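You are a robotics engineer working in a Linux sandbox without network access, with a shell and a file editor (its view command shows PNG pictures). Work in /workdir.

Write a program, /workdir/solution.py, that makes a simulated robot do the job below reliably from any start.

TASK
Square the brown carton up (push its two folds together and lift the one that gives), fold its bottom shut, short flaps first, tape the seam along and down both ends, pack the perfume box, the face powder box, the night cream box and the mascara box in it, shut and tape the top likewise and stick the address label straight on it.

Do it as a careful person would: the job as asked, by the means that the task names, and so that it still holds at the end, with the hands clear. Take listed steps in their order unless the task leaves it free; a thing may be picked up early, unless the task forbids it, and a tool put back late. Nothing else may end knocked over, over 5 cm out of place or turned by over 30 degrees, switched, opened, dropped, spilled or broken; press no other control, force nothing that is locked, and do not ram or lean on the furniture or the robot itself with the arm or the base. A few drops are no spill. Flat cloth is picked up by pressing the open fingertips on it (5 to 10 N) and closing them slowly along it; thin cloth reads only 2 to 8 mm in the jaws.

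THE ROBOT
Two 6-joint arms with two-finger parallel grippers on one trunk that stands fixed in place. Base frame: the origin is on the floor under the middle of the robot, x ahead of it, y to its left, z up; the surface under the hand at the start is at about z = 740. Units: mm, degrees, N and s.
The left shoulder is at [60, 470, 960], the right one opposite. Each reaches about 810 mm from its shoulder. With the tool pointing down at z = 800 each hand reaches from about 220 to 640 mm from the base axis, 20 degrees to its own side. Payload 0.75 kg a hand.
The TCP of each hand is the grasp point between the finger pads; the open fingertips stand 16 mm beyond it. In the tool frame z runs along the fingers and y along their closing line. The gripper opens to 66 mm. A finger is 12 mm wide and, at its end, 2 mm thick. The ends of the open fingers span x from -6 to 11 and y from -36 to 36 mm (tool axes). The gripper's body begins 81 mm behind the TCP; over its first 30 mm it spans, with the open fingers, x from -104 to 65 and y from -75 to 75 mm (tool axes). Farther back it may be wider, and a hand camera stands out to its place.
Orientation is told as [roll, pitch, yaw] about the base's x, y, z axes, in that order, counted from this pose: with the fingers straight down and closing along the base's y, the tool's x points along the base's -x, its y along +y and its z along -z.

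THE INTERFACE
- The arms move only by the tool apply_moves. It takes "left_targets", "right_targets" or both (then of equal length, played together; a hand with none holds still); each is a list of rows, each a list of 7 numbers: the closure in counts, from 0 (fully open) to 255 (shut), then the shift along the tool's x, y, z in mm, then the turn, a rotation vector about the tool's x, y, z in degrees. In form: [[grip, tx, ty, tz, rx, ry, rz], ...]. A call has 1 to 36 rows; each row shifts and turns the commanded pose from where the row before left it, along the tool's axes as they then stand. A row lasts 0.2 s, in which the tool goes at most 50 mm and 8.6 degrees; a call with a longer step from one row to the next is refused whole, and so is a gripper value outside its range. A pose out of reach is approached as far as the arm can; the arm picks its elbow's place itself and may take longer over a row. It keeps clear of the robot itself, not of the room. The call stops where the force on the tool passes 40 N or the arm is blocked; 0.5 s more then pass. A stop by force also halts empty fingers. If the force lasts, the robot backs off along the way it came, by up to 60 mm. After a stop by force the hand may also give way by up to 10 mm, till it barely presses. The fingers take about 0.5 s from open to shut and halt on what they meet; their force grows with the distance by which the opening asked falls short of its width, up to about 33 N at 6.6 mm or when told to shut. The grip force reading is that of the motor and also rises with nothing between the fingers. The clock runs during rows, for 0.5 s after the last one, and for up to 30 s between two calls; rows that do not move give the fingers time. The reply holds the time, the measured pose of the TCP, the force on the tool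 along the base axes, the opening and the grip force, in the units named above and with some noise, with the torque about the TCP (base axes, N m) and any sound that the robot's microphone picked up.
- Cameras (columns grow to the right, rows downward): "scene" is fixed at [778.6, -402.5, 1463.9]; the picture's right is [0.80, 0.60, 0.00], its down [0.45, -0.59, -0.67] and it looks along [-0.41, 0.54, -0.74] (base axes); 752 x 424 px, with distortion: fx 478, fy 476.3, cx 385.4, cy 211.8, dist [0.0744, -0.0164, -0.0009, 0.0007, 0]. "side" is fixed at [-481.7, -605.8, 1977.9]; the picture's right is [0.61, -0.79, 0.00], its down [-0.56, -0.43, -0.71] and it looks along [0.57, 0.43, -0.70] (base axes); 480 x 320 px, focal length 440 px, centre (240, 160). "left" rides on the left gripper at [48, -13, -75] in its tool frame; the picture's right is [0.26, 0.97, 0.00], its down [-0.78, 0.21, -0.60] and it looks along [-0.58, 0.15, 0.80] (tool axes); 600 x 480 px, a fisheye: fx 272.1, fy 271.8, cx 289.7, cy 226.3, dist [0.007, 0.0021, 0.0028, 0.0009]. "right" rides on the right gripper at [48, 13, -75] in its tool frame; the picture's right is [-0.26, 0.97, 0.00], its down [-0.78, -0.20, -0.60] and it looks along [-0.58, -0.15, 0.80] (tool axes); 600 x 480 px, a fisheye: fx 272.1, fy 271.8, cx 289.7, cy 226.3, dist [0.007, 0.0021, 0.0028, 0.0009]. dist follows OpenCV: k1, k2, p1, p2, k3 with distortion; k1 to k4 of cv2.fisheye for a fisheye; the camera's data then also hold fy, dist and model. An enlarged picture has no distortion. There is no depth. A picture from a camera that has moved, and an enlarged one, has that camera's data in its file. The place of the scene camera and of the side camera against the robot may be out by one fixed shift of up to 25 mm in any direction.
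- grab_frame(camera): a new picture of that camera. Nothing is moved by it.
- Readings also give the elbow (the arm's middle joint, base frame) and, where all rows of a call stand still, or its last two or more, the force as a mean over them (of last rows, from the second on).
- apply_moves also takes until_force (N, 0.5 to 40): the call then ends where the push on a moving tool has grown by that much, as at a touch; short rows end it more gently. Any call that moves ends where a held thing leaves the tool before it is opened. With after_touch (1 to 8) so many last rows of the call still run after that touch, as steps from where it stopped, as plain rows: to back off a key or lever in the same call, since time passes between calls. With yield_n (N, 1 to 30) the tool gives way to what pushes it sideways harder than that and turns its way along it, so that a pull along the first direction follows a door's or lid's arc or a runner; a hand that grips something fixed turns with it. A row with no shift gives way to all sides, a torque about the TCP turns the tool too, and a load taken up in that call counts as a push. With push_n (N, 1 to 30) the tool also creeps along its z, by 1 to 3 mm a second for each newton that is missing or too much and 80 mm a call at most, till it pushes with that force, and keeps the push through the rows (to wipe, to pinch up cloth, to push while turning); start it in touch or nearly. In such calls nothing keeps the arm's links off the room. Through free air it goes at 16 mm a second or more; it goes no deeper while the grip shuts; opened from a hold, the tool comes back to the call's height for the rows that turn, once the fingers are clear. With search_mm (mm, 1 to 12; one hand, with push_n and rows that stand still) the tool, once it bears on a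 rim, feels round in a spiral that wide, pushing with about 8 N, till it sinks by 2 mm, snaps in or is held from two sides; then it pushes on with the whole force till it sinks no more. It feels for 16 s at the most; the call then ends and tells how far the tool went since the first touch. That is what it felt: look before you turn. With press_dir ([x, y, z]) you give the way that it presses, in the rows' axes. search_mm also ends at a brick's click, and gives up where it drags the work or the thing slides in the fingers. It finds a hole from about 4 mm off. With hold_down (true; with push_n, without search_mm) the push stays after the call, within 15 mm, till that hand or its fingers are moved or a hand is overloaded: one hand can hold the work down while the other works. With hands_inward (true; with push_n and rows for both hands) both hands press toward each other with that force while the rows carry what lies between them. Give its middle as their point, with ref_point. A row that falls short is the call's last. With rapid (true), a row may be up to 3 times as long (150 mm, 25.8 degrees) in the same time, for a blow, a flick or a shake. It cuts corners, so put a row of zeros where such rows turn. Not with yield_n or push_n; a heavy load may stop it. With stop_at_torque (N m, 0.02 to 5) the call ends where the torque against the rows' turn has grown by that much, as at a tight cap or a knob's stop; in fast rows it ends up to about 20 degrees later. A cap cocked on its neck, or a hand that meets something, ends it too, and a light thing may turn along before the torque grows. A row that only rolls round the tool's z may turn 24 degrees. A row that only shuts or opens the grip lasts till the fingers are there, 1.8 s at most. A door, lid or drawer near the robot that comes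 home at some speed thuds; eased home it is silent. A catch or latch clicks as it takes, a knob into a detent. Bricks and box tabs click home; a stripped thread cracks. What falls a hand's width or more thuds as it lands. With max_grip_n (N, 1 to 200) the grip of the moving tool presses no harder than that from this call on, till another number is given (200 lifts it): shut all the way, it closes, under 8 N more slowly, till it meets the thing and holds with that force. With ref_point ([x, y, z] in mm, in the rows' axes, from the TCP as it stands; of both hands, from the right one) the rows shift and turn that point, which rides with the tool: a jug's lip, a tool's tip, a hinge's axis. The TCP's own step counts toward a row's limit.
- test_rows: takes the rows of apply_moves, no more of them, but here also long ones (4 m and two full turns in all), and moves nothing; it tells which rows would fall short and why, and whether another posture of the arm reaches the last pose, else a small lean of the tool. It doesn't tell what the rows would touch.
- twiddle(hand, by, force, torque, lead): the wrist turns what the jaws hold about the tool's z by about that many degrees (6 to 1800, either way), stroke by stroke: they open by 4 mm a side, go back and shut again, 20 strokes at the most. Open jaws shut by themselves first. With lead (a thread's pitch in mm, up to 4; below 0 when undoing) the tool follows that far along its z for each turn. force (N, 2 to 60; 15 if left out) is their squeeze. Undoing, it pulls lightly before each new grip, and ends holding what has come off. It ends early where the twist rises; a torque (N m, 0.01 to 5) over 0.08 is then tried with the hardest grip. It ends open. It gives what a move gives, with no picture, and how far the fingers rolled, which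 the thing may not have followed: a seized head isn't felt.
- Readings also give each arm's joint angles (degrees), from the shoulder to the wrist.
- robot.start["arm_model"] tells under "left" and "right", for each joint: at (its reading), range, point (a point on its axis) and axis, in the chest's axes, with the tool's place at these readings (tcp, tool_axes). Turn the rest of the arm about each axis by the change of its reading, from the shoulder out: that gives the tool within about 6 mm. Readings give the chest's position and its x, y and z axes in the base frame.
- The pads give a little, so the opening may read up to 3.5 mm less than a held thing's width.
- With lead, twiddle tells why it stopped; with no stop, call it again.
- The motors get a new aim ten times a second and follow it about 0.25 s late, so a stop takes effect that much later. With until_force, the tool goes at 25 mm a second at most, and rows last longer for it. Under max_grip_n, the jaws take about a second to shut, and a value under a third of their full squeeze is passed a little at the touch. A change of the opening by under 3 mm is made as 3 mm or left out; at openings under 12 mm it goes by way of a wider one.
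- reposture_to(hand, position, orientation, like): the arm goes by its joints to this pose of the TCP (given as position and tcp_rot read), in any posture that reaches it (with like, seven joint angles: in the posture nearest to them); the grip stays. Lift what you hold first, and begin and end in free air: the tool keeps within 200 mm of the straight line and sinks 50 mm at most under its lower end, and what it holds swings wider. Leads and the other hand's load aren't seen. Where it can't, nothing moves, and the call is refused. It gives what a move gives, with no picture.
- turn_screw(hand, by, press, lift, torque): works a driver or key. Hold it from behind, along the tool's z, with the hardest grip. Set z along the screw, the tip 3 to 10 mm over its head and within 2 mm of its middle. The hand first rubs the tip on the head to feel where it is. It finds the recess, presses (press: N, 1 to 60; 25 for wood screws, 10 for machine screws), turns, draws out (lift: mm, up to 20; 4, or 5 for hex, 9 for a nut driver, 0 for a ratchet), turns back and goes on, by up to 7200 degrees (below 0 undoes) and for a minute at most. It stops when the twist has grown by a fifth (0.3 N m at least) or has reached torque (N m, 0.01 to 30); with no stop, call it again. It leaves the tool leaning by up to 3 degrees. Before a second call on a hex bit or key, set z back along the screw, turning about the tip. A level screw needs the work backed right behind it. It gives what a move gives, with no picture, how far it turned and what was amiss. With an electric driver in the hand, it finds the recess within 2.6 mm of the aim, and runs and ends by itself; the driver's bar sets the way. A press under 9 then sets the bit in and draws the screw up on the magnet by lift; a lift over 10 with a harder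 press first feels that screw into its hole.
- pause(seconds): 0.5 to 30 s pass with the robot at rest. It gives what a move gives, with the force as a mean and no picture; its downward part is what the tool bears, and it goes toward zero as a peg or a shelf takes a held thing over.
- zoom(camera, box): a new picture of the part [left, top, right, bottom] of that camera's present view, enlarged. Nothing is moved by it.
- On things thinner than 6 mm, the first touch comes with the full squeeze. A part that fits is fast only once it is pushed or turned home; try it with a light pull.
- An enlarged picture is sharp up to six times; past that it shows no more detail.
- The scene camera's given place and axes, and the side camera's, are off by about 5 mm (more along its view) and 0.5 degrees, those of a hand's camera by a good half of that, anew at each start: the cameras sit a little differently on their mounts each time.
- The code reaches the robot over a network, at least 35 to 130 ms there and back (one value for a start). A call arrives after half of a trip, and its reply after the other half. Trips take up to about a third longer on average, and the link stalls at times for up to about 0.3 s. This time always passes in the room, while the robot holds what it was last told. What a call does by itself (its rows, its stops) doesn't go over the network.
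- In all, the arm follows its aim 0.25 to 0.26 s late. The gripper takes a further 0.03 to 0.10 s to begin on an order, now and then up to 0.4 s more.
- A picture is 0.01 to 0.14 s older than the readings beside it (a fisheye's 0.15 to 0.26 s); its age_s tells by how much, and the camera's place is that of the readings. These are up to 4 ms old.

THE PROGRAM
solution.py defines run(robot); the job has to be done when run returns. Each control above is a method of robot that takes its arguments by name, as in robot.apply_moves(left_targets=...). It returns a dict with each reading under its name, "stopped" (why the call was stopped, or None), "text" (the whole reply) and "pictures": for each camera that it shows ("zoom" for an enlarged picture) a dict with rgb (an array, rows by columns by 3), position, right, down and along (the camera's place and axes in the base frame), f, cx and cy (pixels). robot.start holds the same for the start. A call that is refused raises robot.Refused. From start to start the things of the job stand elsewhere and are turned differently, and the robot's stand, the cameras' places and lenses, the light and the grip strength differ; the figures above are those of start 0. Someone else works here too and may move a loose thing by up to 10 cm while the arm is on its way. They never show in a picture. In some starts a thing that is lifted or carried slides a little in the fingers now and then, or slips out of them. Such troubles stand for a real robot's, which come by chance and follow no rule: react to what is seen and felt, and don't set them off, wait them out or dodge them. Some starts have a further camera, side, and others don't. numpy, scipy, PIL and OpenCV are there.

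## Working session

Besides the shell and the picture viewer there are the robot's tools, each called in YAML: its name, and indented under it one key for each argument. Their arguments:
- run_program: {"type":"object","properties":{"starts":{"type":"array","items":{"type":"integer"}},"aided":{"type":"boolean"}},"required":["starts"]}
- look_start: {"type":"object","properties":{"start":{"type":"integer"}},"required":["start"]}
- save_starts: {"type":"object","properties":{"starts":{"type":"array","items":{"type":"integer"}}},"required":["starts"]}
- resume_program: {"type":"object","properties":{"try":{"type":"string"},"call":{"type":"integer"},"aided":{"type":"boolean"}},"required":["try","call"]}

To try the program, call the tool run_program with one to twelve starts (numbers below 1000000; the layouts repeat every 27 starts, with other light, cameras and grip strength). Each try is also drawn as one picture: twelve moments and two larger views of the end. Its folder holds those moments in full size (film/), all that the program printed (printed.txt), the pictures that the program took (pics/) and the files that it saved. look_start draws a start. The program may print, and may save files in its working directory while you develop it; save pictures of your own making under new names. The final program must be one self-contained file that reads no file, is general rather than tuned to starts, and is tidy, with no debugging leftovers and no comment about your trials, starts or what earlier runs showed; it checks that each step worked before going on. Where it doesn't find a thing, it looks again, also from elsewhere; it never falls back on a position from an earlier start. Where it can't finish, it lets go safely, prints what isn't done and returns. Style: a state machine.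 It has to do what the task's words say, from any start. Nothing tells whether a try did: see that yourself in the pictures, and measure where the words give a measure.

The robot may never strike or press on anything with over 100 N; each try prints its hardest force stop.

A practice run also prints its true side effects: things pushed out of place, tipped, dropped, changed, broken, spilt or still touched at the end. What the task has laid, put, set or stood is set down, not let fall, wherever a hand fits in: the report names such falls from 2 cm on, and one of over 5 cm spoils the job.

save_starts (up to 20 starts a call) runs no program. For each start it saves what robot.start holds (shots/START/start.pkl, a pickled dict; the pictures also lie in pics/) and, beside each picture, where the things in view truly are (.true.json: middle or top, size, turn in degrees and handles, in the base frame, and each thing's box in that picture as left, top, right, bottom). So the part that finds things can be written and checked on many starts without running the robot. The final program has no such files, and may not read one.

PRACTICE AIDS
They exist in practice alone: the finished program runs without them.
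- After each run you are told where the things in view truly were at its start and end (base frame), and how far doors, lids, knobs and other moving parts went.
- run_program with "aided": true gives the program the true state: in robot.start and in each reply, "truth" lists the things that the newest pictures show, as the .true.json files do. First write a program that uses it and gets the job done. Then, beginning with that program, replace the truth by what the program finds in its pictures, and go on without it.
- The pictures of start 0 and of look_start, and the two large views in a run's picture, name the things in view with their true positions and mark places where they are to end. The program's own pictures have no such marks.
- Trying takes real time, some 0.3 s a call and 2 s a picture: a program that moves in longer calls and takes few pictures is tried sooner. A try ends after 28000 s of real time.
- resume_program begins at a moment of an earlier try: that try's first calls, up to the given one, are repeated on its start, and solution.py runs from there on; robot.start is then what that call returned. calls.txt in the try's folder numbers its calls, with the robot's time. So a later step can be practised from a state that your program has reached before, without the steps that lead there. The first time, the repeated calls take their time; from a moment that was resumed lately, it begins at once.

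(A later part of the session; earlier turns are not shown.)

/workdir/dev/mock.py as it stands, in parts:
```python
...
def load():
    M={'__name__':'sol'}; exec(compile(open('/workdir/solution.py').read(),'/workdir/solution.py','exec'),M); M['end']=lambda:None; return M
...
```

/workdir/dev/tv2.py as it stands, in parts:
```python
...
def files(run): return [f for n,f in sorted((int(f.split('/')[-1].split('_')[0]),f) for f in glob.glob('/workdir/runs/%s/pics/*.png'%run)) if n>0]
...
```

View /workdir/v/a.png

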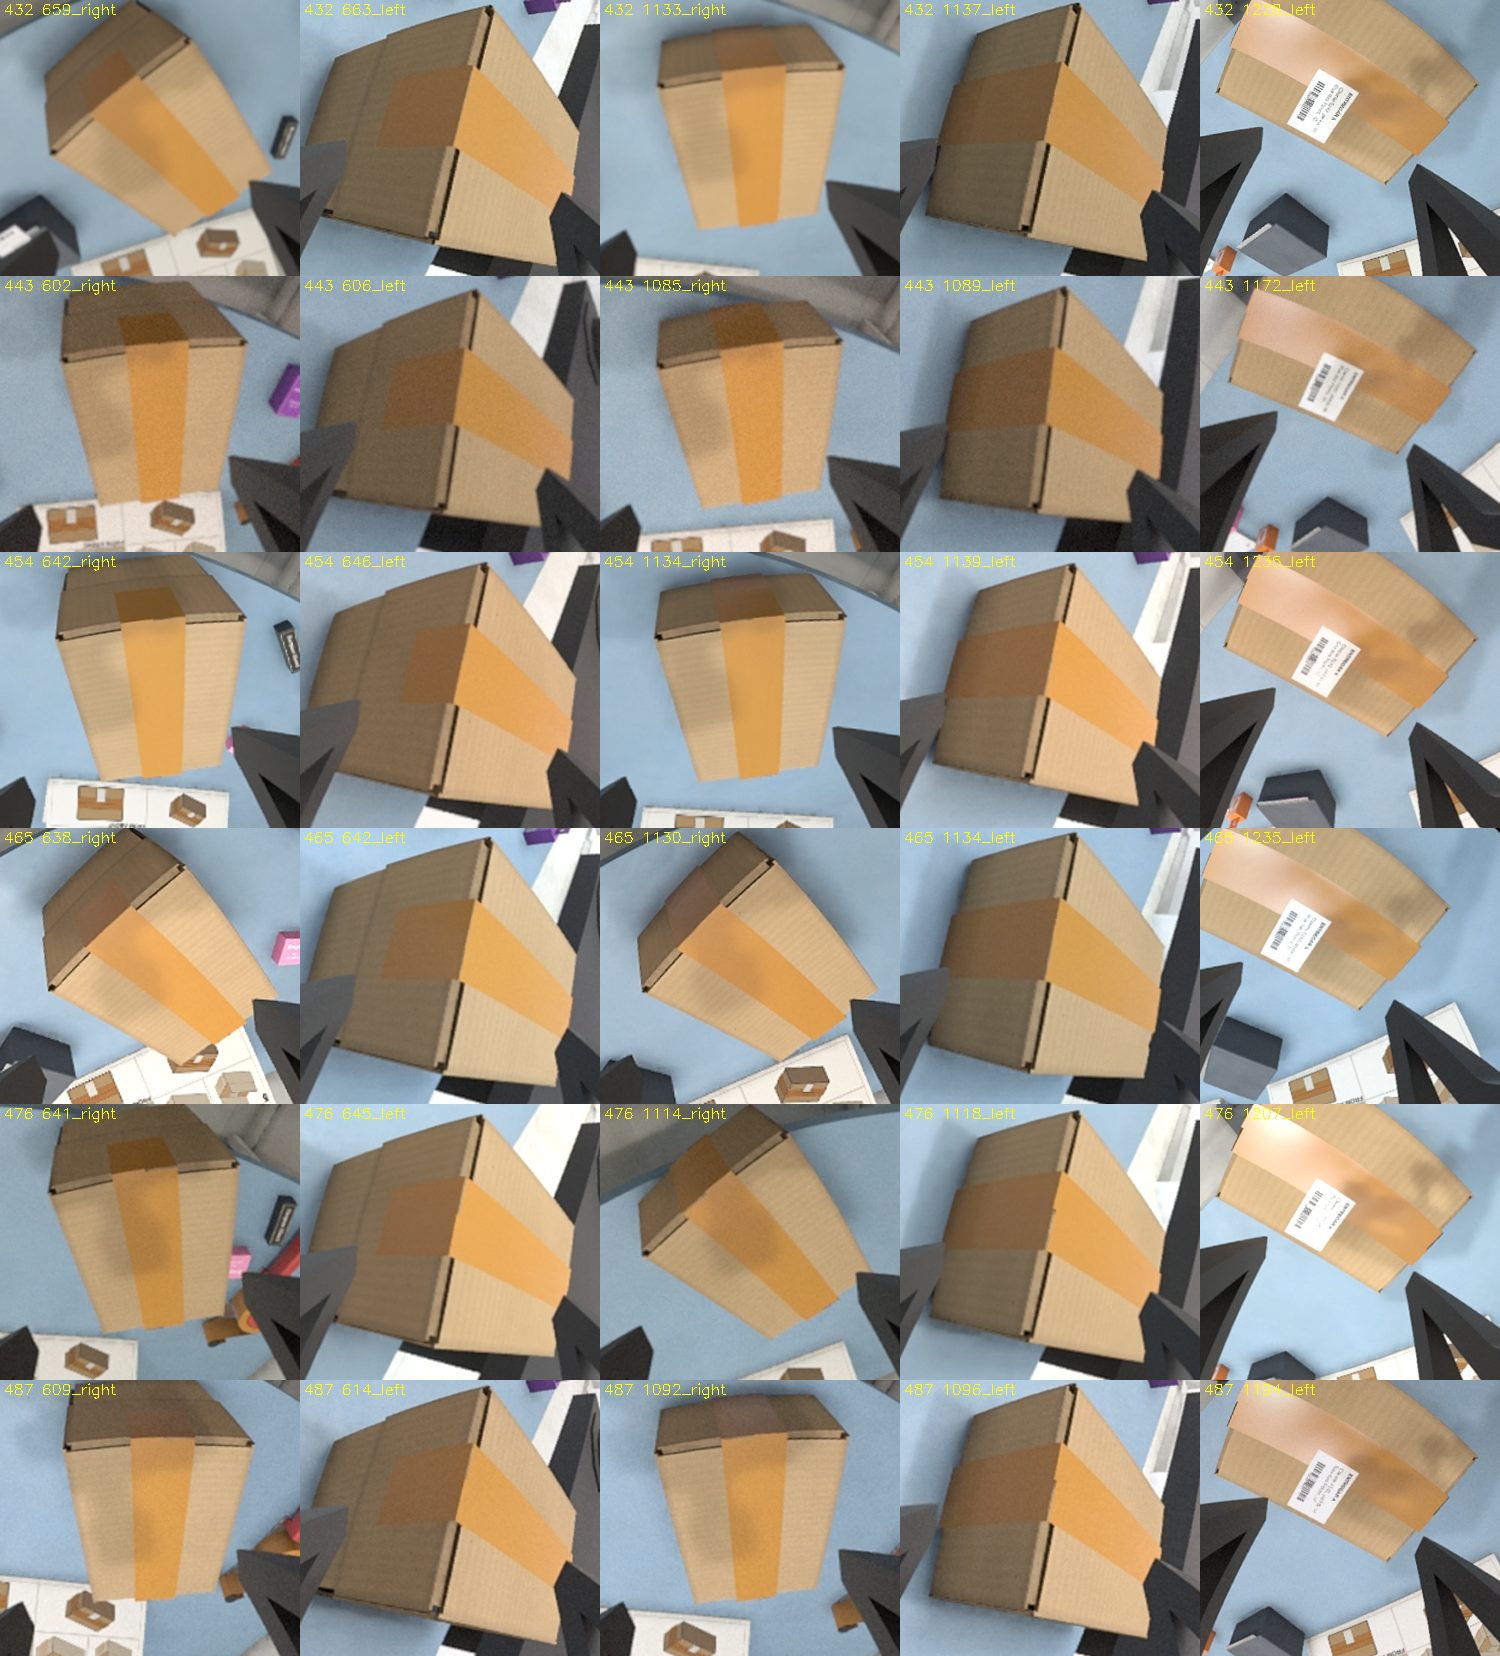

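View /workdir/v/b.png

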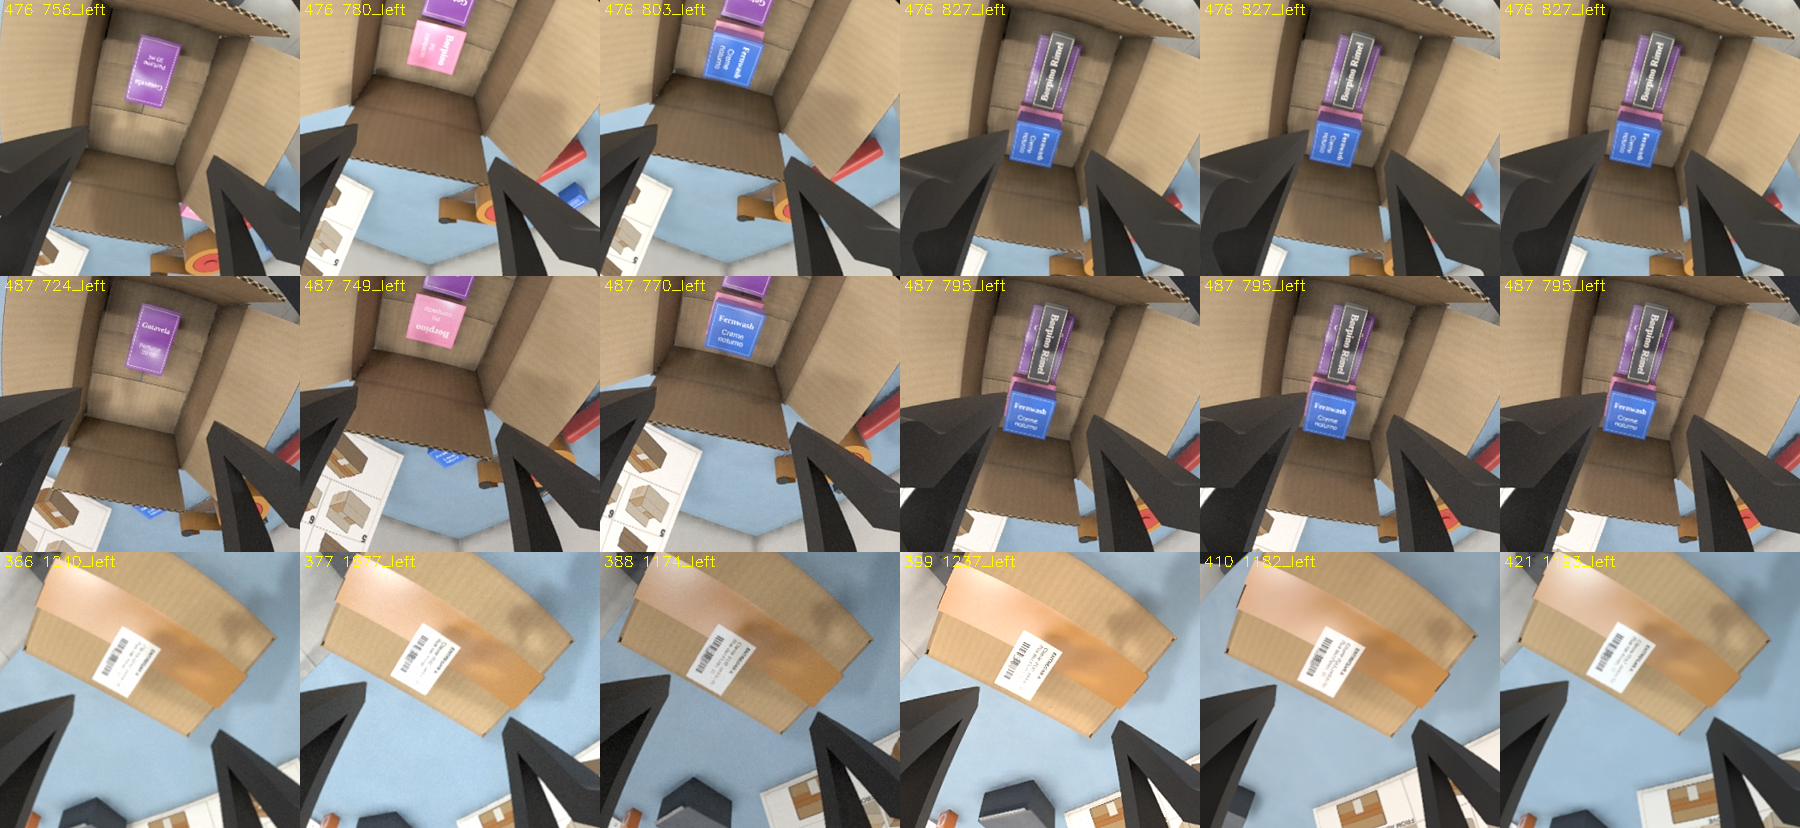

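run_program:
  starts: [515,521,525,526,532,536,537]

```text
start 515: the program ran to its end; ended at 1963 s after 1162 calls; force stops 0; side effects: none; picture: runs/163_start515/film.png
truly, at the start (base frame, mm): brown carton middle [434.0, 125.0, 742.0], turned -100.0 degrees; perfume box middle [342.0, 317.0, 757.0], turned 47.0 degrees; brown carton inside top [395.0, 132.0, 813.0], turned -100.0 degrees; face powder box middle [624.0, -58.0, 752.0], turned 172.0 degrees; night cream box middle [563.0, 313.0, 758.0], turned 47.0 degrees; mascara box middle [396.0, -236.0, 751.0], turned 101.0 degrees; address label middle [538.0, -243.0, 815.0], turned -85.0 degrees; brown carton back bottom flap middle [330.0, 1.0, 751.0], turned to 0.0 degrees (shut 90.0, open 0.0); brown carton back wall middle [410.0, -13.0, 751.0], turned to 178.0 degrees (shut 90.0, open 0.0); brown carton back top flap middle [490.0, -27.0, 751.0], turned to 0.0 degrees (shut 90.0, open 0.0); brown carton front bottom flap middle [354.0, 139.0, 742.0], turned to 0.0 degrees (shut 90.0, open 0.0); brown carton left bottom flap middle [363.0, 168.0, 748.0], turned to 0.0 degrees (shut 90.0, open 0.0); brown carton left wall middle [440.0, 154.0, 748.0], turned to 2.0 degrees (shut 90.0, open 0.0); brown carton front top flap middle [514.0, 111.0, 742.0], turned to 0.0 degrees (shut 90.0, open 0.0); brown carton left top flap middle [516.0, 141.0, 748.0], turned to 0.0 degrees (shut 90.0, open 0.0); purple sponge pack middle [355.0, -360.0, 785.0], turned -90.0 degrees
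truly, at the end (base frame, mm): brown carton middle [347.0, 175.0, 787.0], turned 23.0 degrees; perfume box middle [348.0, 98.0, 764.0], turned 113.0 degrees; brown carton inside top [374.0, 108.0, 748.0], turned 23.0 degrees; face powder box middle [419.0, 125.0, 759.0], turned -67.0 degrees; night cream box middle [421.0, 129.0, 789.0], turned -157.0 degrees; mascara box middle [353.0, 96.0, 792.0], turned -67.0 degrees; address label middle [388.0, 76.0, 835.0], turned -67.0 degrees; purple sponge pack middle [355.0, -360.0, 785.0], turned -90.0 degrees; hook rack sign middle [395.0, -575.0, 766.0], turned -90.0 degrees; pink sponge pack middle [455.0, -360.0, 785.0], turned -90.0 degrees; red tape gun middle [513.0, 472.0, 769.0], turned 10.0 degrees; notched bar middle [330.0, -575.0, 749.0], turned -90.0 degrees; orange sponge pack middle [555.0, -360.0, 785.0], turned -90.0 degrees; hook rack base middle [515.0, -575.0, 751.0], turned -90.0 degrees; brown carton front top flap middle [360.0, 142.0, 833.0], turned to 90.1 degrees (shut 90.0, open 0.0)
truly, parts that move: brown carton back bottom flap turns from 90 (shut) to 0 (open) degrees: 0 at the start, -1.5 to 90.3 on the way, 90 at the end; brown carton back wall turns from 90 (shut) to 0 (open) degrees: 178 at the start, 45 to 178 on the way, 91.1 at the end; brown carton back top flap turns from 90 (shut) to 0 (open) degrees: 0 at the start, -81.4 to 90.3 on the way, 90.2 at the end; brown carton front bottom flap turns from 90 (shut) to 0 (open) degrees: 0 at the start, -1.5 to 90.3 on the way, 90 at the end; brown carton left bottom flap turns from 90 (shut) to 0 (open) degrees: 0 at the start, 0 to 92 on the way, 89.7 at the end; brown carton left wall turns from 90 (shut) to 0 (open) degrees: 2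 at the start, 2 to 135 on the way, 88.9 at the end; brown carton front top flap turns from 90 (shut) to 0 (open) degrees: 0 at the start, -85.2 to 90.3 on the way, 90.1 at the end; brown carton left top flap turns from 90 (shut) to 0 (open) degrees: 0 at the start, 0 to 97.4 on the way, 89.9 at the end
clear: the perfume box is not where it was
pack: stopped in row 4 (left hand): the held thing left the tool; the commanded pose is now the measured one
The carton is packed, taped and labelled.

start 521: the program ran to its end; ended at 2010 s after 1139 calls; force stops 0; side effects: none; picture: runs/163_start521/film.png
truly, at the start (base frame, mm): perfume box middle [293.0, 273.0, 757.0], turned -163.0 degrees; brown carton inside top [366.0, 128.0, 813.0], turned -95.0 degrees; face powder box middle [308.0, -225.0, 752.0], turned 93.0 degrees; night cream box middle [589.0, 179.0, 758.0], turned -162.0 degrees; mascara box middle [408.0, -177.0, 751.0], turned -21.0 degrees; address label middle [506.0, -186.0, 815.0], turned -92.0 degrees; brown carton back bottom flap middle [311.0, -7.0, 751.0], turned to 0.0 degrees (shut 90.0, open 0.0); brown carton right bottom flap middle [312.0, -37.0, 744.0], turned to -0.0 degrees (shut 90.0, open 0.0); brown carton back wall middle [392.0, -15.0, 751.0], turned to 178.0 degrees (shut 90.0, open 0.0); brown carton right wall middle [389.0, -45.0, 744.0], turned to 2.0 degrees (shut 90.0, open 0.0); brown carton left bottom flap middle [331.0, 162.0, 748.0], turned to 0.0 degrees (shut 90.0, open 0.0); brown carton left wall middle [408.0, 155.0, 748.0], turned to 2.0 degrees (shut 90.0, open 0.0); brown carton right top flap middle [466.0, -52.0, 744.0], turned to -0.0 degrees (shut 90.0, open 0.0);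 brown carton back top flap middle [473.0, -22.0, 751.0], turned to 0.0 degrees (shut 90.0, open 0.0); brown carton front bottom flap middle [324.0, 132.0, 742.0], turned to 0.0 degrees (shut 90.0, open 0.0); brown carton left top flap middle [485.0, 147.0, 748.0], turned to 0.0 degrees (shut 90.0, open 0.0)
truly, at the end (base frame, mm): brown carton middle [366.0, 159.0, 787.0], turned 22.0 degrees; perfume box middle [367.0, 85.0, 764.0], turned -68.0 degrees; brown carton inside top [393.0, 93.0, 748.0], turned 22.0 degrees; face powder box middle [438.0, 109.0, 759.0], turned -68.0 degrees; night cream box middle [437.0, 110.0, 789.0], turned -68.0 degrees; mascara box middle [366.0, 82.0, 792.0], turned 111.0 degrees; address label middle [405.0, 62.0, 835.0], turned -68.0 degrees; pink sponge pack middle [405.0, -410.0, 785.0], turned -90.0 degrees; purple sponge pack middle [305.0, -410.0, 785.0], turned -90.0 degrees; orange sponge pack middle [505.0, -410.0, 785.0], turned -90.0 degrees; red tape gun middle [487.0, 405.0, 769.0], turned 9.0 degrees; hook rack sign middle [345.0, -625.0, 766.0], turned -90.0 degrees; hook rack base middle [465.0, -625.0, 751.0], turned -90.0 degrees; notched bar middle [280.0, -625.0, 749.0], turned -90.0 degrees
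truly, parts that move: brown carton back bottom flap turns from 90 (shut) to 0 (open) degrees: 0 at the start, -2.5 to 90.3 on the way, 90 at the end; brown carton right bottom flap turns from 90 (shut) to 0 (open) degrees: -0 at the start, -1.1 to 98.9 on the way, 89.7 at the end; brown carton back wall turns from 90 (shut) to 0 (open) degrees: 178 at the start, 45 to 178 on the way, 90.2 at the end; brown carton right wall turns from 90 (shut) to 0 (open) degrees: 2 at the start, 2 to 135 on the way, 89.8 at the end; brown carton left bottom flap turns from 90 (shut) to 0 (open) degrees: 0 at the start, -0.2 to 95.5 on the way, 89.7 at the end; brown carton left wall turns from 90 (shut) to 0 (open) degrees: 2 at the start, 2 to 135 on the way, 89.8 at the end; brown carton right top flap turns from 90 (shut) to 0 (open) degrees: -0 at the start, -1.1 to 95.6 on the way, 89.8 at the end; brown carton back top flap turns from 90 (shut) to 0 (open) degrees: 0 at the start, -81.1 to 90.3 on the way, 90.2 at the end
clear: the mascara box is not where it was
The carton is packed, taped and labelled.

start 525: the program ran to its end; ended at 1952 s after 1092 calls; force stops 0; side effects: none; picture: runs/163_start525/film.png
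truly, at the start (base frame, mm): brown carton middle [395.0, 105.0, 742.0], turned -90.0 degrees; perfume box middle [305.0, 270.0, 757.0], turned -90.0 degrees; brown carton inside top [355.0, 105.0, 813.0], turned -90.0 degrees; face powder box middle [562.0, -62.0, 752.0], turned -126.0 degrees; night cream box middle [405.0, 298.0, 758.0], turned -77.0 degrees; mascara box middle [415.0, -295.0, 751.0], turned -61.0 degrees; address label middle [513.0, -240.0, 815.0], turned -90.0 degrees; red tape gun middle [423.0, 410.0, 769.0], turned 0.0 degrees; brown carton left wall middle [395.0, 135.0, 748.0], turned to 2.0 degrees (shut 90.0, open 0.0); brown carton left top flap middle [472.0, 135.0, 748.0], turned to 0.0 degrees (shut 90.0, open 0.0); brown carton left bottom flap middle [318.0, 135.0, 748.0], turned to 0.0 degrees (shut 90.0, open 0.0); brown carton back bottom flap middle [314.0, -35.0, 751.0], turned to 0.0 degrees (shut 90.0, open 0.0); brown carton right bottom flap middle [318.0, -65.0, 744.0], turned to -0.0 degrees (shut 90.0, open 0.0); brown carton back wall middle [395.0, -35.0, 751.0], turned to 178.0 degrees (shut 90.0, open 0.0); brown carton right wall middle [395.0, -65.0, 744.0], turned to 2.0 degrees (shut 90.0, open 0.0); brown carton front top flap middle [476.0, 105.0, 742.0], turned to 0.0 degrees (shut 90.0, open 0.0)
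truly, at the end (base frame, mm): brown carton middle [381.0, 169.0, 787.0], turned 26.0 degrees; perfume box middle [382.0, 90.0, 764.0], turned 116.0 degrees; face powder box middle [454.0, 123.0, 759.0], turned 27.0 degrees; night cream box middle [454.0, 123.0, 789.0], turned -153.0 degrees; mascara box middle [383.0, 89.0, 792.0], turned 117.0 degrees; address label middle [427.0, 71.0, 835.0], turned -63.0 degrees; pink sponge pack middle [405.0, -410.0, 785.0], turned -90.0 degrees; purple sponge pack middle [305.0, -410.0, 785.0], turned -90.0 degrees; red tape gun middle [425.0, 410.0, 769.0], turned 2.0 degrees; orange sponge pack middle [505.0, -410.0, 785.0], turned -90.0 degrees; hook rack sign middle [345.0, -625.0, 766.0], turned -90.0 degrees; notched bar middle [280.0, -625.0, 749.0], turned -90.0 degrees; hook rack base middle [465.0, -625.0, 751.0], turned -90.0 degrees; brown carton front top flap middle [397.0, 136.0, 833.0], turned to 90.1 degrees (shut 90.0, open 0.0)
truly, parts that move: brown carton left wall turns from 90 (shut) to 0 (open) degrees: 2 at the start, 2 to 135 on the way, 89.8 at the end; brown carton left top flap turns from 90 (shut) to 0 (open) degrees: 0 at the start, -0.2 to 101.1 on the way, 89.9 at the end; brown carton left bottom flap turns from 90 (shut) to 0 (open) degrees: 0 at the start, 0 to 93.2 on the way, 89.7 at the end; brown carton back bottom flap turns from 90 (shut) to 0 (open) degrees: 0 at the start, -1.5 to 90.3 on the way, 90 at the end; brown carton right bottom flap turns from 90 (shut) to 0 (open) degrees: -0 at the start, -0.1 to 102.6 on the way, 89.7 at the end; brown carton back wall turns from 90 (shut) to 0 (open) degrees: 178 at the start, 45 to 178 on the way, 90.2 at the end; brown carton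 right wall turns from 90 (shut) to 0 (open) degrees: 2 at the start, 2 to 135 on the way, 89.8 at the end; brown carton front top flap turns from 90 (shut) to 0 (open) degrees: 0 at the start, -85 to 90.3 on the way, 90.1 at the end
The carton is packed, taped and labelled.

start 526: the program ran to its end; ended at 1900 s after 1107 calls; force stops 0; side effects: none; picture: runs/163_start526/film.png
truly, at the start (base frame, mm): brown carton middle [409.0, 215.0, 742.0], turned -90.0 degrees; perfume box middle [348.0, 381.0, 757.0], turned -4.0 degrees; brown carton inside top [370.0, 215.0, 813.0], turned -90.0 degrees; face powder box middle [319.0, -128.0, 752.0], turned -170.0 degrees; night cream box middle [465.0, 373.0, 758.0], turned 146.0 degrees; mascara box middle [415.0, -170.0, 751.0], turned -28.0 degrees; address label middle [494.0, -138.0, 815.0], turned -62.0 degrees; brown carton left wall middle [409.0, 245.0, 748.0], turned to 2.0 degrees (shut 90.0, open 0.0); brown carton left bottom flap middle [332.0, 245.0, 748.0], turned to 0.0 degrees (shut 90.0, open 0.0); brown carton back bottom flap middle [328.0, 75.0, 751.0], turned to 0.0 degrees (shut 90.0, open 0.0); brown carton back wall middle [410.0, 75.0, 751.0], turned to 178.0 degrees (shut 90.0, open 0.0); brown carton front bottom flap middle [328.0, 215.0, 742.0], turned to 0.0 degrees (shut 90.0, open 0.0); brown carton left top flap middle [486.0, 245.0, 748.0], turned to 0.0 degrees (shut 90.0, open 0.0); brown carton front top flap middle [490.0, 215.0, 742.0], turned to 0.0 degrees (shut 90.0, open 0.0); brown carton back top flap middle [491.0, 75.0, 751.0], turned to 0.0 degrees (shut 90.0, open 0.0); label feeder middle [550.0, -108.0, 777.0], turned -62.0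 degrees
truly, at the end (base frame, mm): brown carton middle [347.0, 150.0, 787.0], turned 18.0 degrees; perfume box middle [338.0, 71.0, 764.0], turned -71.0 degrees; brown carton inside top [370.0, 82.0, 748.0], turned 18.0 degrees; face powder box middle [414.0, 95.0, 759.0], turned -72.0 degrees; night cream box middle [412.0, 95.0, 789.0], turned -162.0 degrees; mascara box middle [337.0, 72.0, 792.0], turned 109.0 degrees; address label middle [380.0, 47.0, 835.0], turned -72.0 degrees; hook rack sign middle [395.0, -525.0, 766.0], turned -90.0 degrees; notched bar middle [330.0, -525.0, 749.0], turned -90.0 degrees; purple sponge pack middle [355.0, -310.0, 785.0], turned -90.0 degrees; red tape gun middle [492.0, 507.0, 769.0], turned 4.0 degrees; pink sponge pack middle [455.0, -310.0, 785.0], turned -90.0 degrees; hook rack base middle [515.0, -525.0, 751.0], turned -90.0 degrees; orange sponge pack middle [555.0, -310.0, 785.0], turned -90.0 degrees; saddle hook middle [406.0, -725.0, 771.0], turned -90.0 degrees
truly, parts that move: brown carton left wall turns from 90 (shut) to 0 (open) degrees: 2 at the start, 2 to 135 on the way, 89.8 at the end; brown carton left bottom flap turns from 90 (shut) to 0 (open) degrees: 0 at the start, 0 to 93 on the way, 89.7 at the end; brown carton back bottom flap turns from 90 (shut) to 0 (open) degrees: 0 at the start, -2.9 to 90.3 on the way, 90 at the end; brown carton back wall turns from 90 (shut) to 0 (open) degrees: 178 at the start, 45 to 178 on the way, 90.2 at the end; brown carton front bottom flap turns from 90 (shut) to 0 (open) degrees: 0 at the start, -1.5 to 90.3 on the way, 90 at the end; brown carton left top flap turns from 90 (shut) to 0 (open) degrees: 0 at the start, -0.6 to 96.9 on the way,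 89.9 at the end; brown carton front top flap turns from 90 (shut) to 0 (open) degrees: 0 at the start, -83.6 to 90.3 on the way, 90.1 at the end; brown carton back top flap turns from 90 (shut) to 0 (open) degrees: 0 at the start, -81.1 to 90.3 on the way, 90.2 at the end
The carton is packed, taped and labelled.

start 532: the program ran to its end; ended at 2171 s after 1221 calls; force stops 0; side effects: none; picture: runs/163_start532/film.png
truly, at the start (base frame, mm): perfume box middle [350.0, 80.0, 757.0], turned 0.0 degrees; brown carton inside top [501.0, 188.0, 813.0], turned -102.0 degrees; face powder box middle [435.0, -183.0, 752.0], turned 112.0 degrees; night cream box middle [386.0, 364.0, 758.0], turned -80.0 degrees; mascara box middle [648.0, -278.0, 751.0], turned -37.0 degrees; address label middle [594.0, -160.0, 815.0], turned -76.0 degrees; brown carton left bottom flap middle [471.0, 225.0, 748.0], turned to 0.0 degrees (shut 90.0, open 0.0); brown carton front bottom flap middle [461.0, 197.0, 742.0], turned to 0.0 degrees (shut 90.0, open 0.0); hook rack sign middle [445.0, -575.0, 766.0], turned -90.0 degrees; brown carton back bottom flap middle [431.0, 60.0, 751.0], turned to 0.0 degrees (shut 90.0, open 0.0); notched bar middle [380.0, -575.0, 749.0], turned -90.0 degrees; saddle hook middle [456.0, -775.0, 771.0], turned -90.0 degrees; brown carton right bottom flap middle [428.0, 30.0, 744.0], turned to -0.0 degrees (shut 90.0, open 0.0); brown carton left wall middle [547.0, 209.0, 748.0], turned to 2.0 degrees (shut 90.0, open 0.0); saddle hook middle [456.0, -820.0, 771.0], turned -90.0 degrees; brown carton back wall middle [510.0, 42.0, 751.0], turned to 178.0 degrees (shut 90.0, open 0.0)
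truly, at the end (base frame, mm): brown carton middle [367.0, 175.0, 787.0], turned 21.0 degrees; perfume box middle [365.0, 96.0, 764.0], turned 111.0 degrees; brown carton inside top [393.0, 108.0, 748.0], turned 21.0 degrees; face powder box middle [438.0, 124.0, 759.0], turned -68.0 degrees; night cream box middle [434.0, 123.0, 789.0], turned -69.0 degrees; mascara box middle [362.0, 94.0, 792.0], turned -68.0 degrees; address label middle [406.0, 73.0, 835.0], turned -69.0 degrees; purple sponge pack middle [405.0, -360.0, 785.0], turned -90.0 degrees; hook rack sign middle [445.0, -575.0, 766.0], turned -90.0 degrees; pink sponge pack middle [505.0, -360.0, 785.0], turned -90.0 degrees; notched bar middle [380.0, -575.0, 749.0], turned -90.0 degrees; red tape gun middle [566.0, 484.0, 769.0], turned 4.0 degrees; orange sponge pack middle [605.0, -360.0, 785.0], turned -90.0 degrees; hook rack base middle [565.0, -575.0, 751.0], turned -90.0 degrees; brown carton front top flap middle [380.0, 141.0, 833.0], turned to 90.1 degrees (shut 90.0, open 0.0)
truly, parts that move: brown carton left bottom flap turns from 90 (shut) to 0 (open) degrees: 0 at the start, 0 to 94.9 on the way, 89.7 at the end; brown carton front bottom flap turns from 90 (shut) to 0 (open) degrees: 0 at the start, -1.5 to 90.3 on the way, 90 at the end; brown carton back bottom flap turns from 90 (shut) to 0 (open) degrees: 0 at the start, -1.5 to 90.3 on the way, 90 at the end; brown carton right bottom flap turns from 90 (shut) to 0 (open) degrees: -0 at the start, -0 to 99.5 on the way, 89.7 at the end; brown carton left wall turns from 90 (shut) to 0 (open) degrees: 2 at the start, 2 to 135 on the way, 89.6 at the end; brown carton back wall turns from 90 (shut) to 0 (open) degrees: 178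 at the start, 45 to 178 on the way, 90.4 at the end; brown carton left top flap turns from 90 (shut) to 0 (open) degrees: 0 at the start, -2.3 to 101.2 on the way, 89.9 at the end; brown carton front top flap turns from 90 (shut) to 0 (open) degrees: 0 at the start, -82.4 to 90.3 on the way, 90.1 at the end
The carton is packed, taped and labelled.

start 536: the program ran to its end; ended at 1947 s after 1093 calls; force stops 0; side effects: none; picture: runs/163_start536/film.png
truly, at the start (base frame, mm): brown carton middle [396.0, 142.0, 742.0], turned -93.0 degrees; perfume box middle [291.0, 291.0, 757.0], turned 5.0 degrees; brown carton inside top [356.0, 144.0, 813.0], turned -93.0 degrees; face powder box middle [469.0, -152.0, 752.0], turned 93.0 degrees; night cream box middle [382.0, 387.0, 758.0], turned 132.0 degrees; mascara box middle [659.0, 105.0, 751.0], turned -132.0 degrees; address label middle [537.0, -133.0, 815.0], turned -103.0 degrees; brown carton back wall middle [389.0, 2.0, 751.0], turned to 178.0 degrees (shut 90.0, open 0.0); brown carton back bottom flap middle [308.0, 6.0, 751.0], turned to 0.0 degrees (shut 90.0, open 0.0); brown carton right bottom flap middle [310.0, -24.0, 744.0], turned to -0.0 degrees (shut 90.0, open 0.0); brown carton back top flap middle [470.0, -2.0, 751.0], turned to 0.0 degrees (shut 90.0, open 0.0); brown carton left wall middle [398.0, 172.0, 748.0], turned to 2.0 degrees (shut 90.0, open 0.0); brown carton left top flap middle [475.0, 168.0, 748.0], turned to 0.0 degrees (shut 90.0, open 0.0); brown carton left bottom flap middle [320.0, 176.0, 748.0], turned to 0.0 degrees (shut 90.0, open 0.0); brown carton front bottom flap middle [315.0, 146.0, 742.0], turned to 0.0 degrees (shut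 90.0, open 0.0); brown carton front top flap middle [477.0, 138.0, 742.0], turned to 0.0 degrees (shut 90.0, open 0.0)
truly, at the end (base frame, mm): brown carton middle [354.0, 163.0, 787.0], turned 21.0 degrees; perfume box middle [351.0, 85.0, 764.0], turned 112.0 degrees; brown carton inside top [380.0, 96.0, 748.0], turned 21.0 degrees; face powder box middle [422.0, 112.0, 759.0], turned -158.0 degrees; night cream box middle [418.0, 113.0, 789.0], turned 111.0 degrees; mascara box middle [352.0, 84.0, 792.0], turned -68.0 degrees; address label middle [392.0, 64.0, 835.0], turned -69.0 degrees; hook rack sign middle [395.0, -525.0, 766.0], turned -90.0 degrees; notched bar middle [330.0, -525.0, 749.0], turned -90.0 degrees; purple sponge pack middle [355.0, -310.0, 785.0], turned -90.0 degrees; pink sponge pack middle [455.0, -310.0, 785.0], turned -90.0 degrees; hook rack base middle [515.0, -525.0, 751.0], turned -90.0 degrees; red tape gun middle [563.0, 526.0, 769.0], turned 9.0 degrees; orange sponge pack middle [555.0, -310.0, 785.0], turned -90.0 degrees; saddle hook middle [406.0, -725.0, 771.0], turned -90.0 degrees
truly, parts that move: brown carton back wall turns from 90 (shut) to 0 (open) degrees: 178 at the start, 45 to 178 on the way, 90.6 at the end; brown carton back bottom flap turns from 90 (shut) to 0 (open) degrees: 0 at the start, -1.5 to 90.3 on the way, 90 at the end; brown carton right bottom flap turns from 90 (shut) to 0 (open) degrees: -0 at the start, -0.5 to 92.8 on the way, 89.7 at the end; brown carton back top flap turns from 90 (shut) to 0 (open) degrees: 0 at the start, -86.9 to 90.3 on the way, 90.2 at the end; brown carton left wall turns from 90 (shut) to 0 (open) degrees: 2 at the start, 2 to 135 on the way, 89.4 at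 the end; brown carton left top flap turns from 90 (shut) to 0 (open) degrees: 0 at the start, -0.8 to 99.4 on the way, 89.8 at the end; brown carton left bottom flap turns from 90 (shut) to 0 (open) degrees: 0 at the start, 0 to 91.8 on the way, 89.7 at the end; brown carton front bottom flap turns from 90 (shut) to 0 (open) degrees: 0 at the start, -1.5 to 90.3 on the way, 90 at the end
clear: the face powder box is not where it was
The carton is packed, taped and labelled.

start 537: the program ran to its end; ended at 1947 s after 1139 calls; force stops 0; side effects: none; picture: runs/163_start537/film.png
truly, at the start (base frame, mm): perfume box middle [330.0, 301.0, 757.0], turned -179.0 degrees; brown carton inside top [448.0, 107.0, 813.0], turned -115.0 degrees; face powder box middle [401.0, -224.0, 752.0], turned -21.0 degrees; night cream box middle [552.0, 250.0, 758.0], turned -74.0 degrees; mascara box middle [350.0, -346.0, 751.0], turned -81.0 degrees; address label middle [532.0, -281.0, 815.0], turned -73.0 degrees; brown carton right wall middle [410.0, -63.0, 744.0], turned to 2.0 degrees (shut 90.0, open 0.0); brown carton back bottom flap middle [350.0, -1.0, 751.0], turned to 0.0 degrees (shut 90.0, open 0.0); brown carton back wall middle [423.0, -36.0, 751.0], turned to 178.0 degrees (shut 90.0, open 0.0); brown carton back top flap middle [496.0, -71.0, 751.0], turned to 0.0 degrees (shut 90.0, open 0.0); brown carton left bottom flap middle [426.0, 151.0, 748.0], turned to 0.0 degrees (shut 90.0, open 0.0); brown carton front bottom flap middle [410.0, 125.0, 742.0], turned to 0.0 degrees (shut 90.0, open 0.0); brown carton left wall middle [496.0, 117.0, 748.0], turned to 2.0 degrees (shut 90.0, open 0.0); purple sponge pack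 middle [355.0, -410.0, 785.0], turned -90.0 degrees; label feeder middle [592.0, -263.0, 777.0], turned -73.0 degrees; pink sponge pack middle [455.0, -410.0, 785.0], turned -90.0 degrees
truly, at the end (base frame, mm): brown carton middle [355.0, 179.0, 787.0], turned 23.0 degrees; face powder box middle [424.0, 130.0, 759.0], turned -67.0 degrees; night cream box middle [426.0, 129.0, 789.0], turned -157.0 degrees; mascara box middle [350.0, 98.0, 792.0], turned 115.0 degrees; address label middle [396.0, 81.0, 835.0], turned -67.0 degrees; purple sponge pack middle [355.0, -410.0, 785.0], turned -90.0 degrees; pink sponge pack middle [455.0, -410.0, 785.0], turned -90.0 degrees; hook rack sign middle [395.0, -625.0, 766.0], turned -90.0 degrees; orange sponge pack middle [555.0, -410.0, 785.0], turned -90.0 degrees; notched bar middle [330.0, -625.0, 749.0], turned -90.0 degrees; red tape gun middle [567.0, 424.0, 769.0], turned -18.0 degrees; hook rack base middle [515.0, -625.0, 751.0], turned -90.0 degrees; brown carton front top flap middle [369.0, 146.0, 833.0], turned to 90.1 degrees (shut 90.0, open 0.0)
truly, parts that move: brown carton right wall turns from 90 (shut) to 0 (open) degrees: 2 at the start, 2 to 135 on the way, 89.5 at the end; brown carton back bottom flap turns from 90 (shut) to 0 (open) degrees: 0 at the start, -1.5 to 90.3 on the way, 90 at the end; brown carton back wall turns from 90 (shut) to 0 (open) degrees: 178 at the start, 45 to 178 on the way, 90.5 at the end; brown carton back top flap turns from 90 (shut) to 0 (open) degrees: 0 at the start, -82.2 to 90.3 on the way, 90.3 at the end; brown carton left bottom flap turns from 90 (shut) to 0 (open) degrees: 0 at the start, 0 to 95.5 on the way, 89.7 at the end; brown carton front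 bottom flap turns from 90 (shut) to 0 (open) degrees: 0 at the start, -1.5 to 90.3 on the way, 90 at the end; brown carton left wall turns from 90 (shut) to 0 (open) degrees: 2 at the start, 2 to 135 on the way, 89.5 at the end; brown carton left top flap turns from 90 (shut) to 0 (open) degrees: 0 at the start, 0 to 103.2 on the way, 89.9 at the end
clear: stopped in row 4 (right hand): the held thing left the tool; the commanded pose is now the measured one
The carton is packed, taped and labelled.
```

```bash
cd /workdir; md5sum solution.py; python3 dev/tv2.py 163_start{515,521,525,526,532,536,537}; ls -la v/a.png; cat dev/tv2.py
```

```text
1cc19a5b5b287b596c0d696f5bf5454f  solution.py
163_start515 2
163_start521 2
163_start525 2
163_start526 2
163_start532 2
163_start536 2
163_start537 2
-rw-r--r-- 1 agent agent 3936881 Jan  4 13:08 v/a.png
"""tv2.py runs...: one row a run: both ends of the bottom, both ends of the top, the label"""
import sys,glob,cv2,json,numpy as np
def files(run): return [f for n,f in sorted((int(f.split('/')[-1].split('_')[0]),f) for f in glob.glob('/workdir/runs/%s/pics/*.png'%run)) if n>0]
def red(f):
    im=cv2.imread(f)[:200,200:500].astype(int); b,g,r=im[...,0],im[...,1],im[...,2]; return ((r>1.8*g)&(r>1.8*b)&(r>30)).mean()
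def crop(f,k=1.0):
    im=cv2.imread(f); h=cv2.cvtColor(im,cv2.COLOR_BGR2HSV); m=np.uint8((h[...,0]>8)&(h[...,0]<24)&(h[...,1]>75)&(h[...,2]>45)); m=cv2.morphologyEx(m,cv2.MORPH_OPEN,np.ones((7,7)))
    n,l,st,c=cv2.connectedComponentsWithStats(m); u,v=c[1+st[1:,4].argmax()] if n>1 else (300,240); a,b=int(125*k),int(115*k)
    u=int(np.clip(u,a,600-a)); v=int(np.clip(v,b,480-b)); x=cv2.resize(im[v-b:v+b,u-a:u+a],(300,276),interpolation=cv2.INTER_CUBIC); x=np.uint8(255*(x/255)**.8)
    cv2.putText(x,f.split('start')[1].split('/')[0]+' '+f.split('/')[-1][:-4],(3,14),0,.5,(0,255,255),1); return x
if __name__=='__main__':
    rows=[]
    for run in sys.argv[1:]:
        F=files(run); held=np.array([f.endswith('left.png') and red(f)>.3 for f in F])
        I=[i for i in range(8,len(F)-7) if held[i-7:i+1].all() and not held[i+1:i+3].any()]; print(run,len(I))
        rows.append(np.hstack([crop(F[i+k]) for i in (I[0],I[-1]) for k in (5,6)]+[crop(F[-1],1.4)]))
    cv2.imwrite('/workdir/v/a.png',np.vstack(rows))
```

View /workdir/v/a.png

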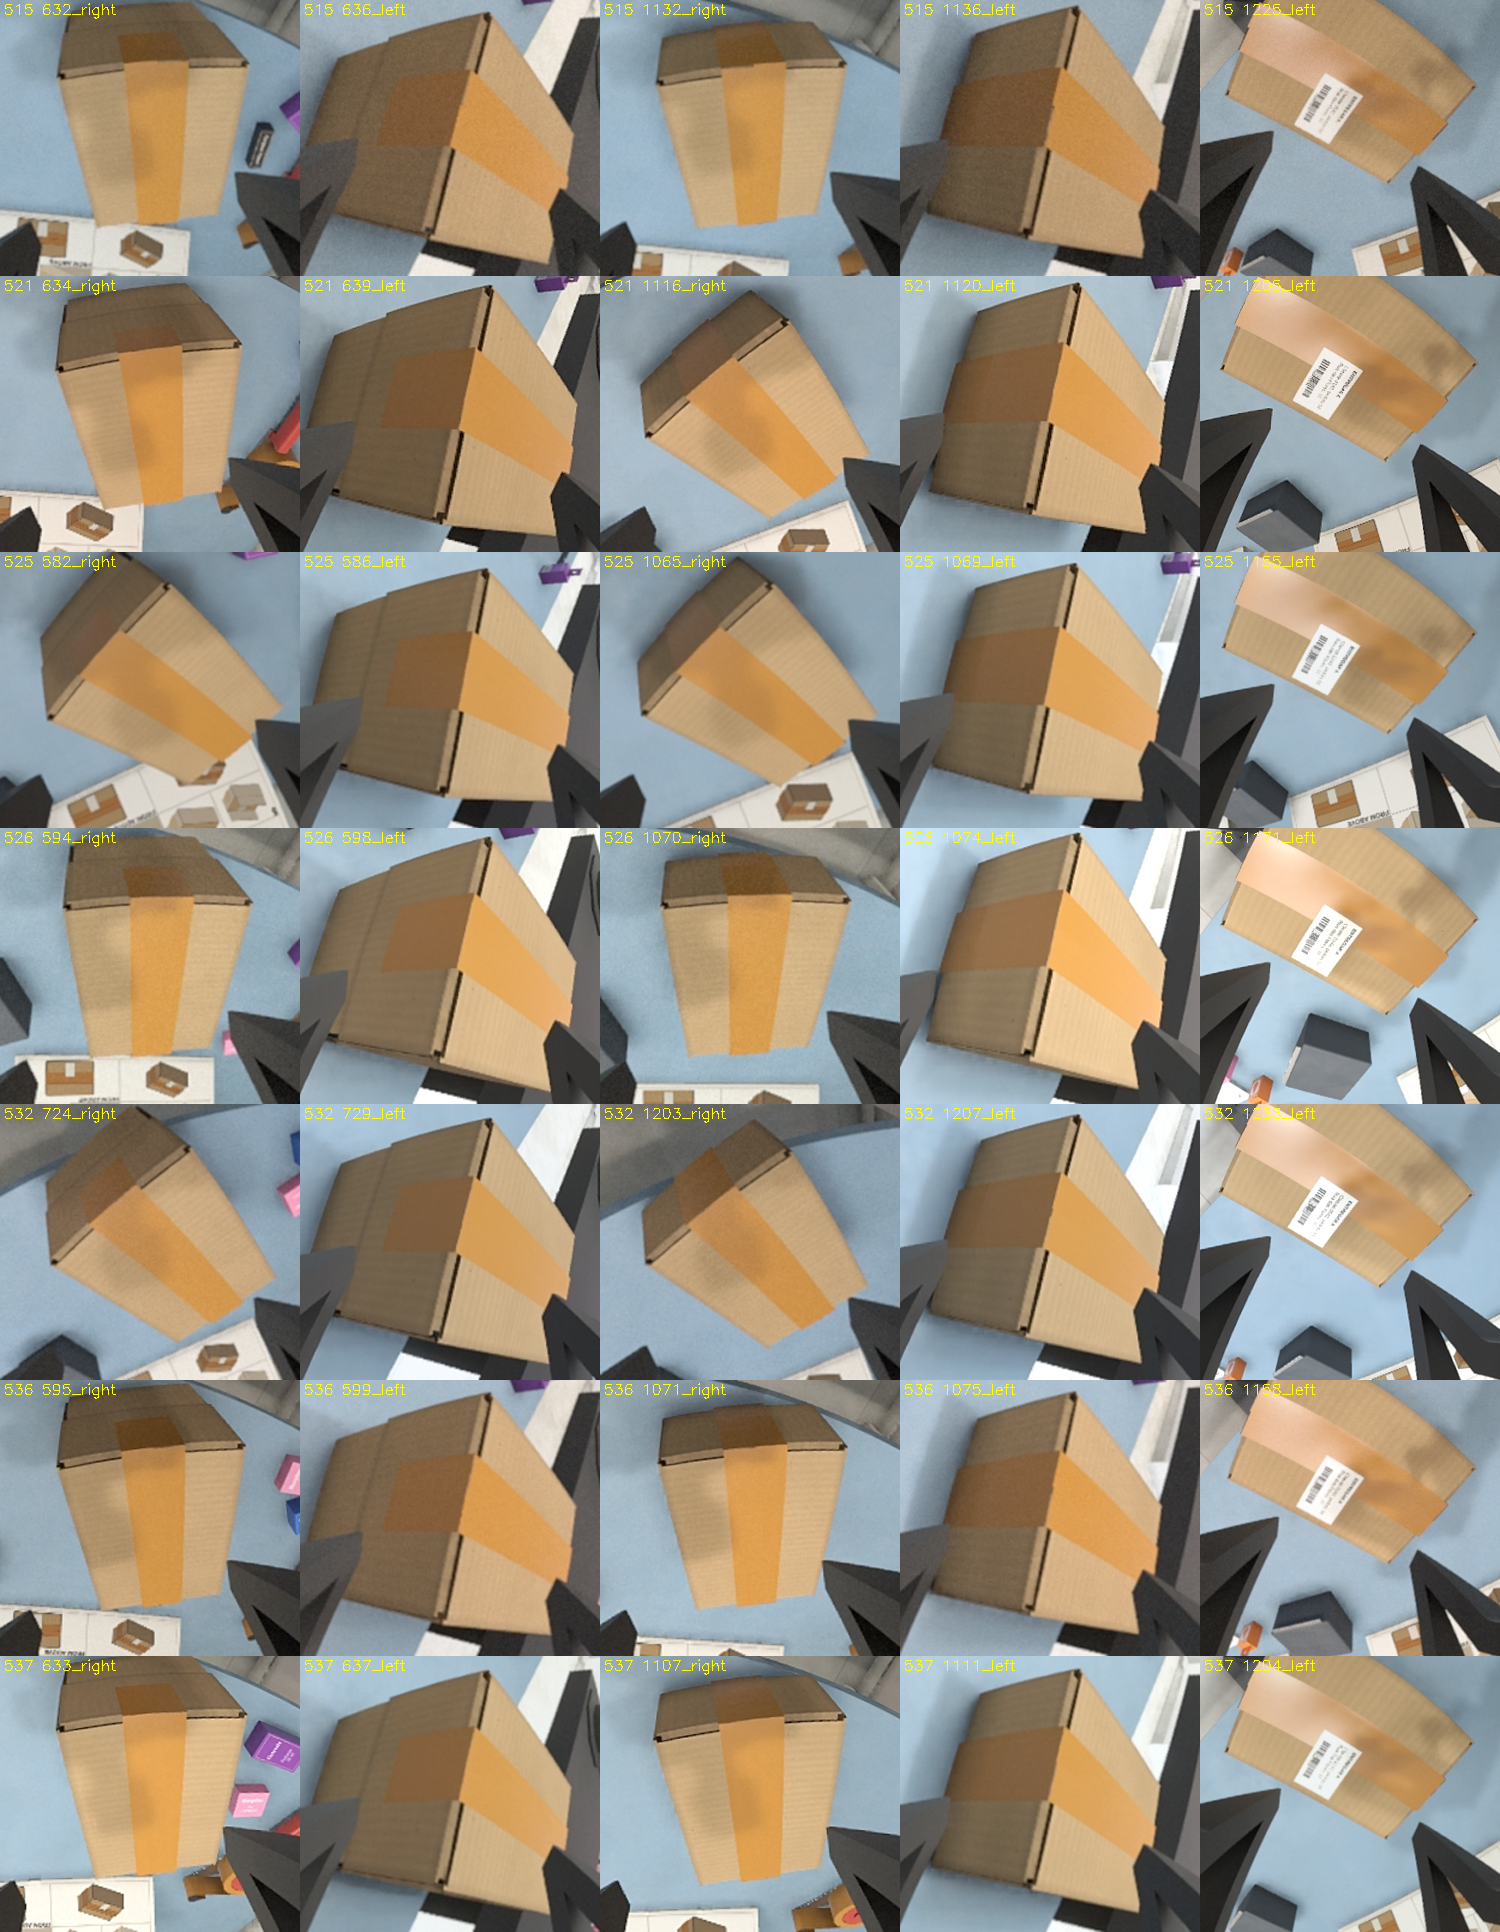

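```bash
cd /workdir; cat runs/163_start537/printed.txt | tail -40; ls runs/163_start537 runs/163_start537/film; cd dev; python3 - <<'E'
from tv2 import *
F=files('163_start537')
sel=[]
for f in F:
    if not f.endswith('left.png'): continue
    try: j=json.load(open(f[:-4]+'.json'))
    except Exception as e: continue
    p=j['position']
    if np.hypot(p[0]-382,p[1]-113)<110 and 985<p[2]<1075: sel.append(f)
print(len(F),[s.split('/')[-1][:-9] for s in sel])
E
```

```text
clear: stopped in row 4 (right hand): the held thing left the tool; the commanded pose is now the measured one
The carton is packed, taped and labelled.
runs/163_start537:
calls.txt
film
film.png
pics
printed.txt
solution.py

runs/163_start537/film:
00_0s.png
01_54s.png
02_113s.png
03_191s.png
04_299s.png
05_471s.png
06_656s.png
07_855s.png
08_1058s.png
09_1303s.png
10_1611s.png
11_1947s.png
191 ['024', '032', '045', '049', '262', '279', '296', '412', '415', '419', '423', '754', '775', '799', '822', '1025', '1142', '1148', '1201', '1204']
```

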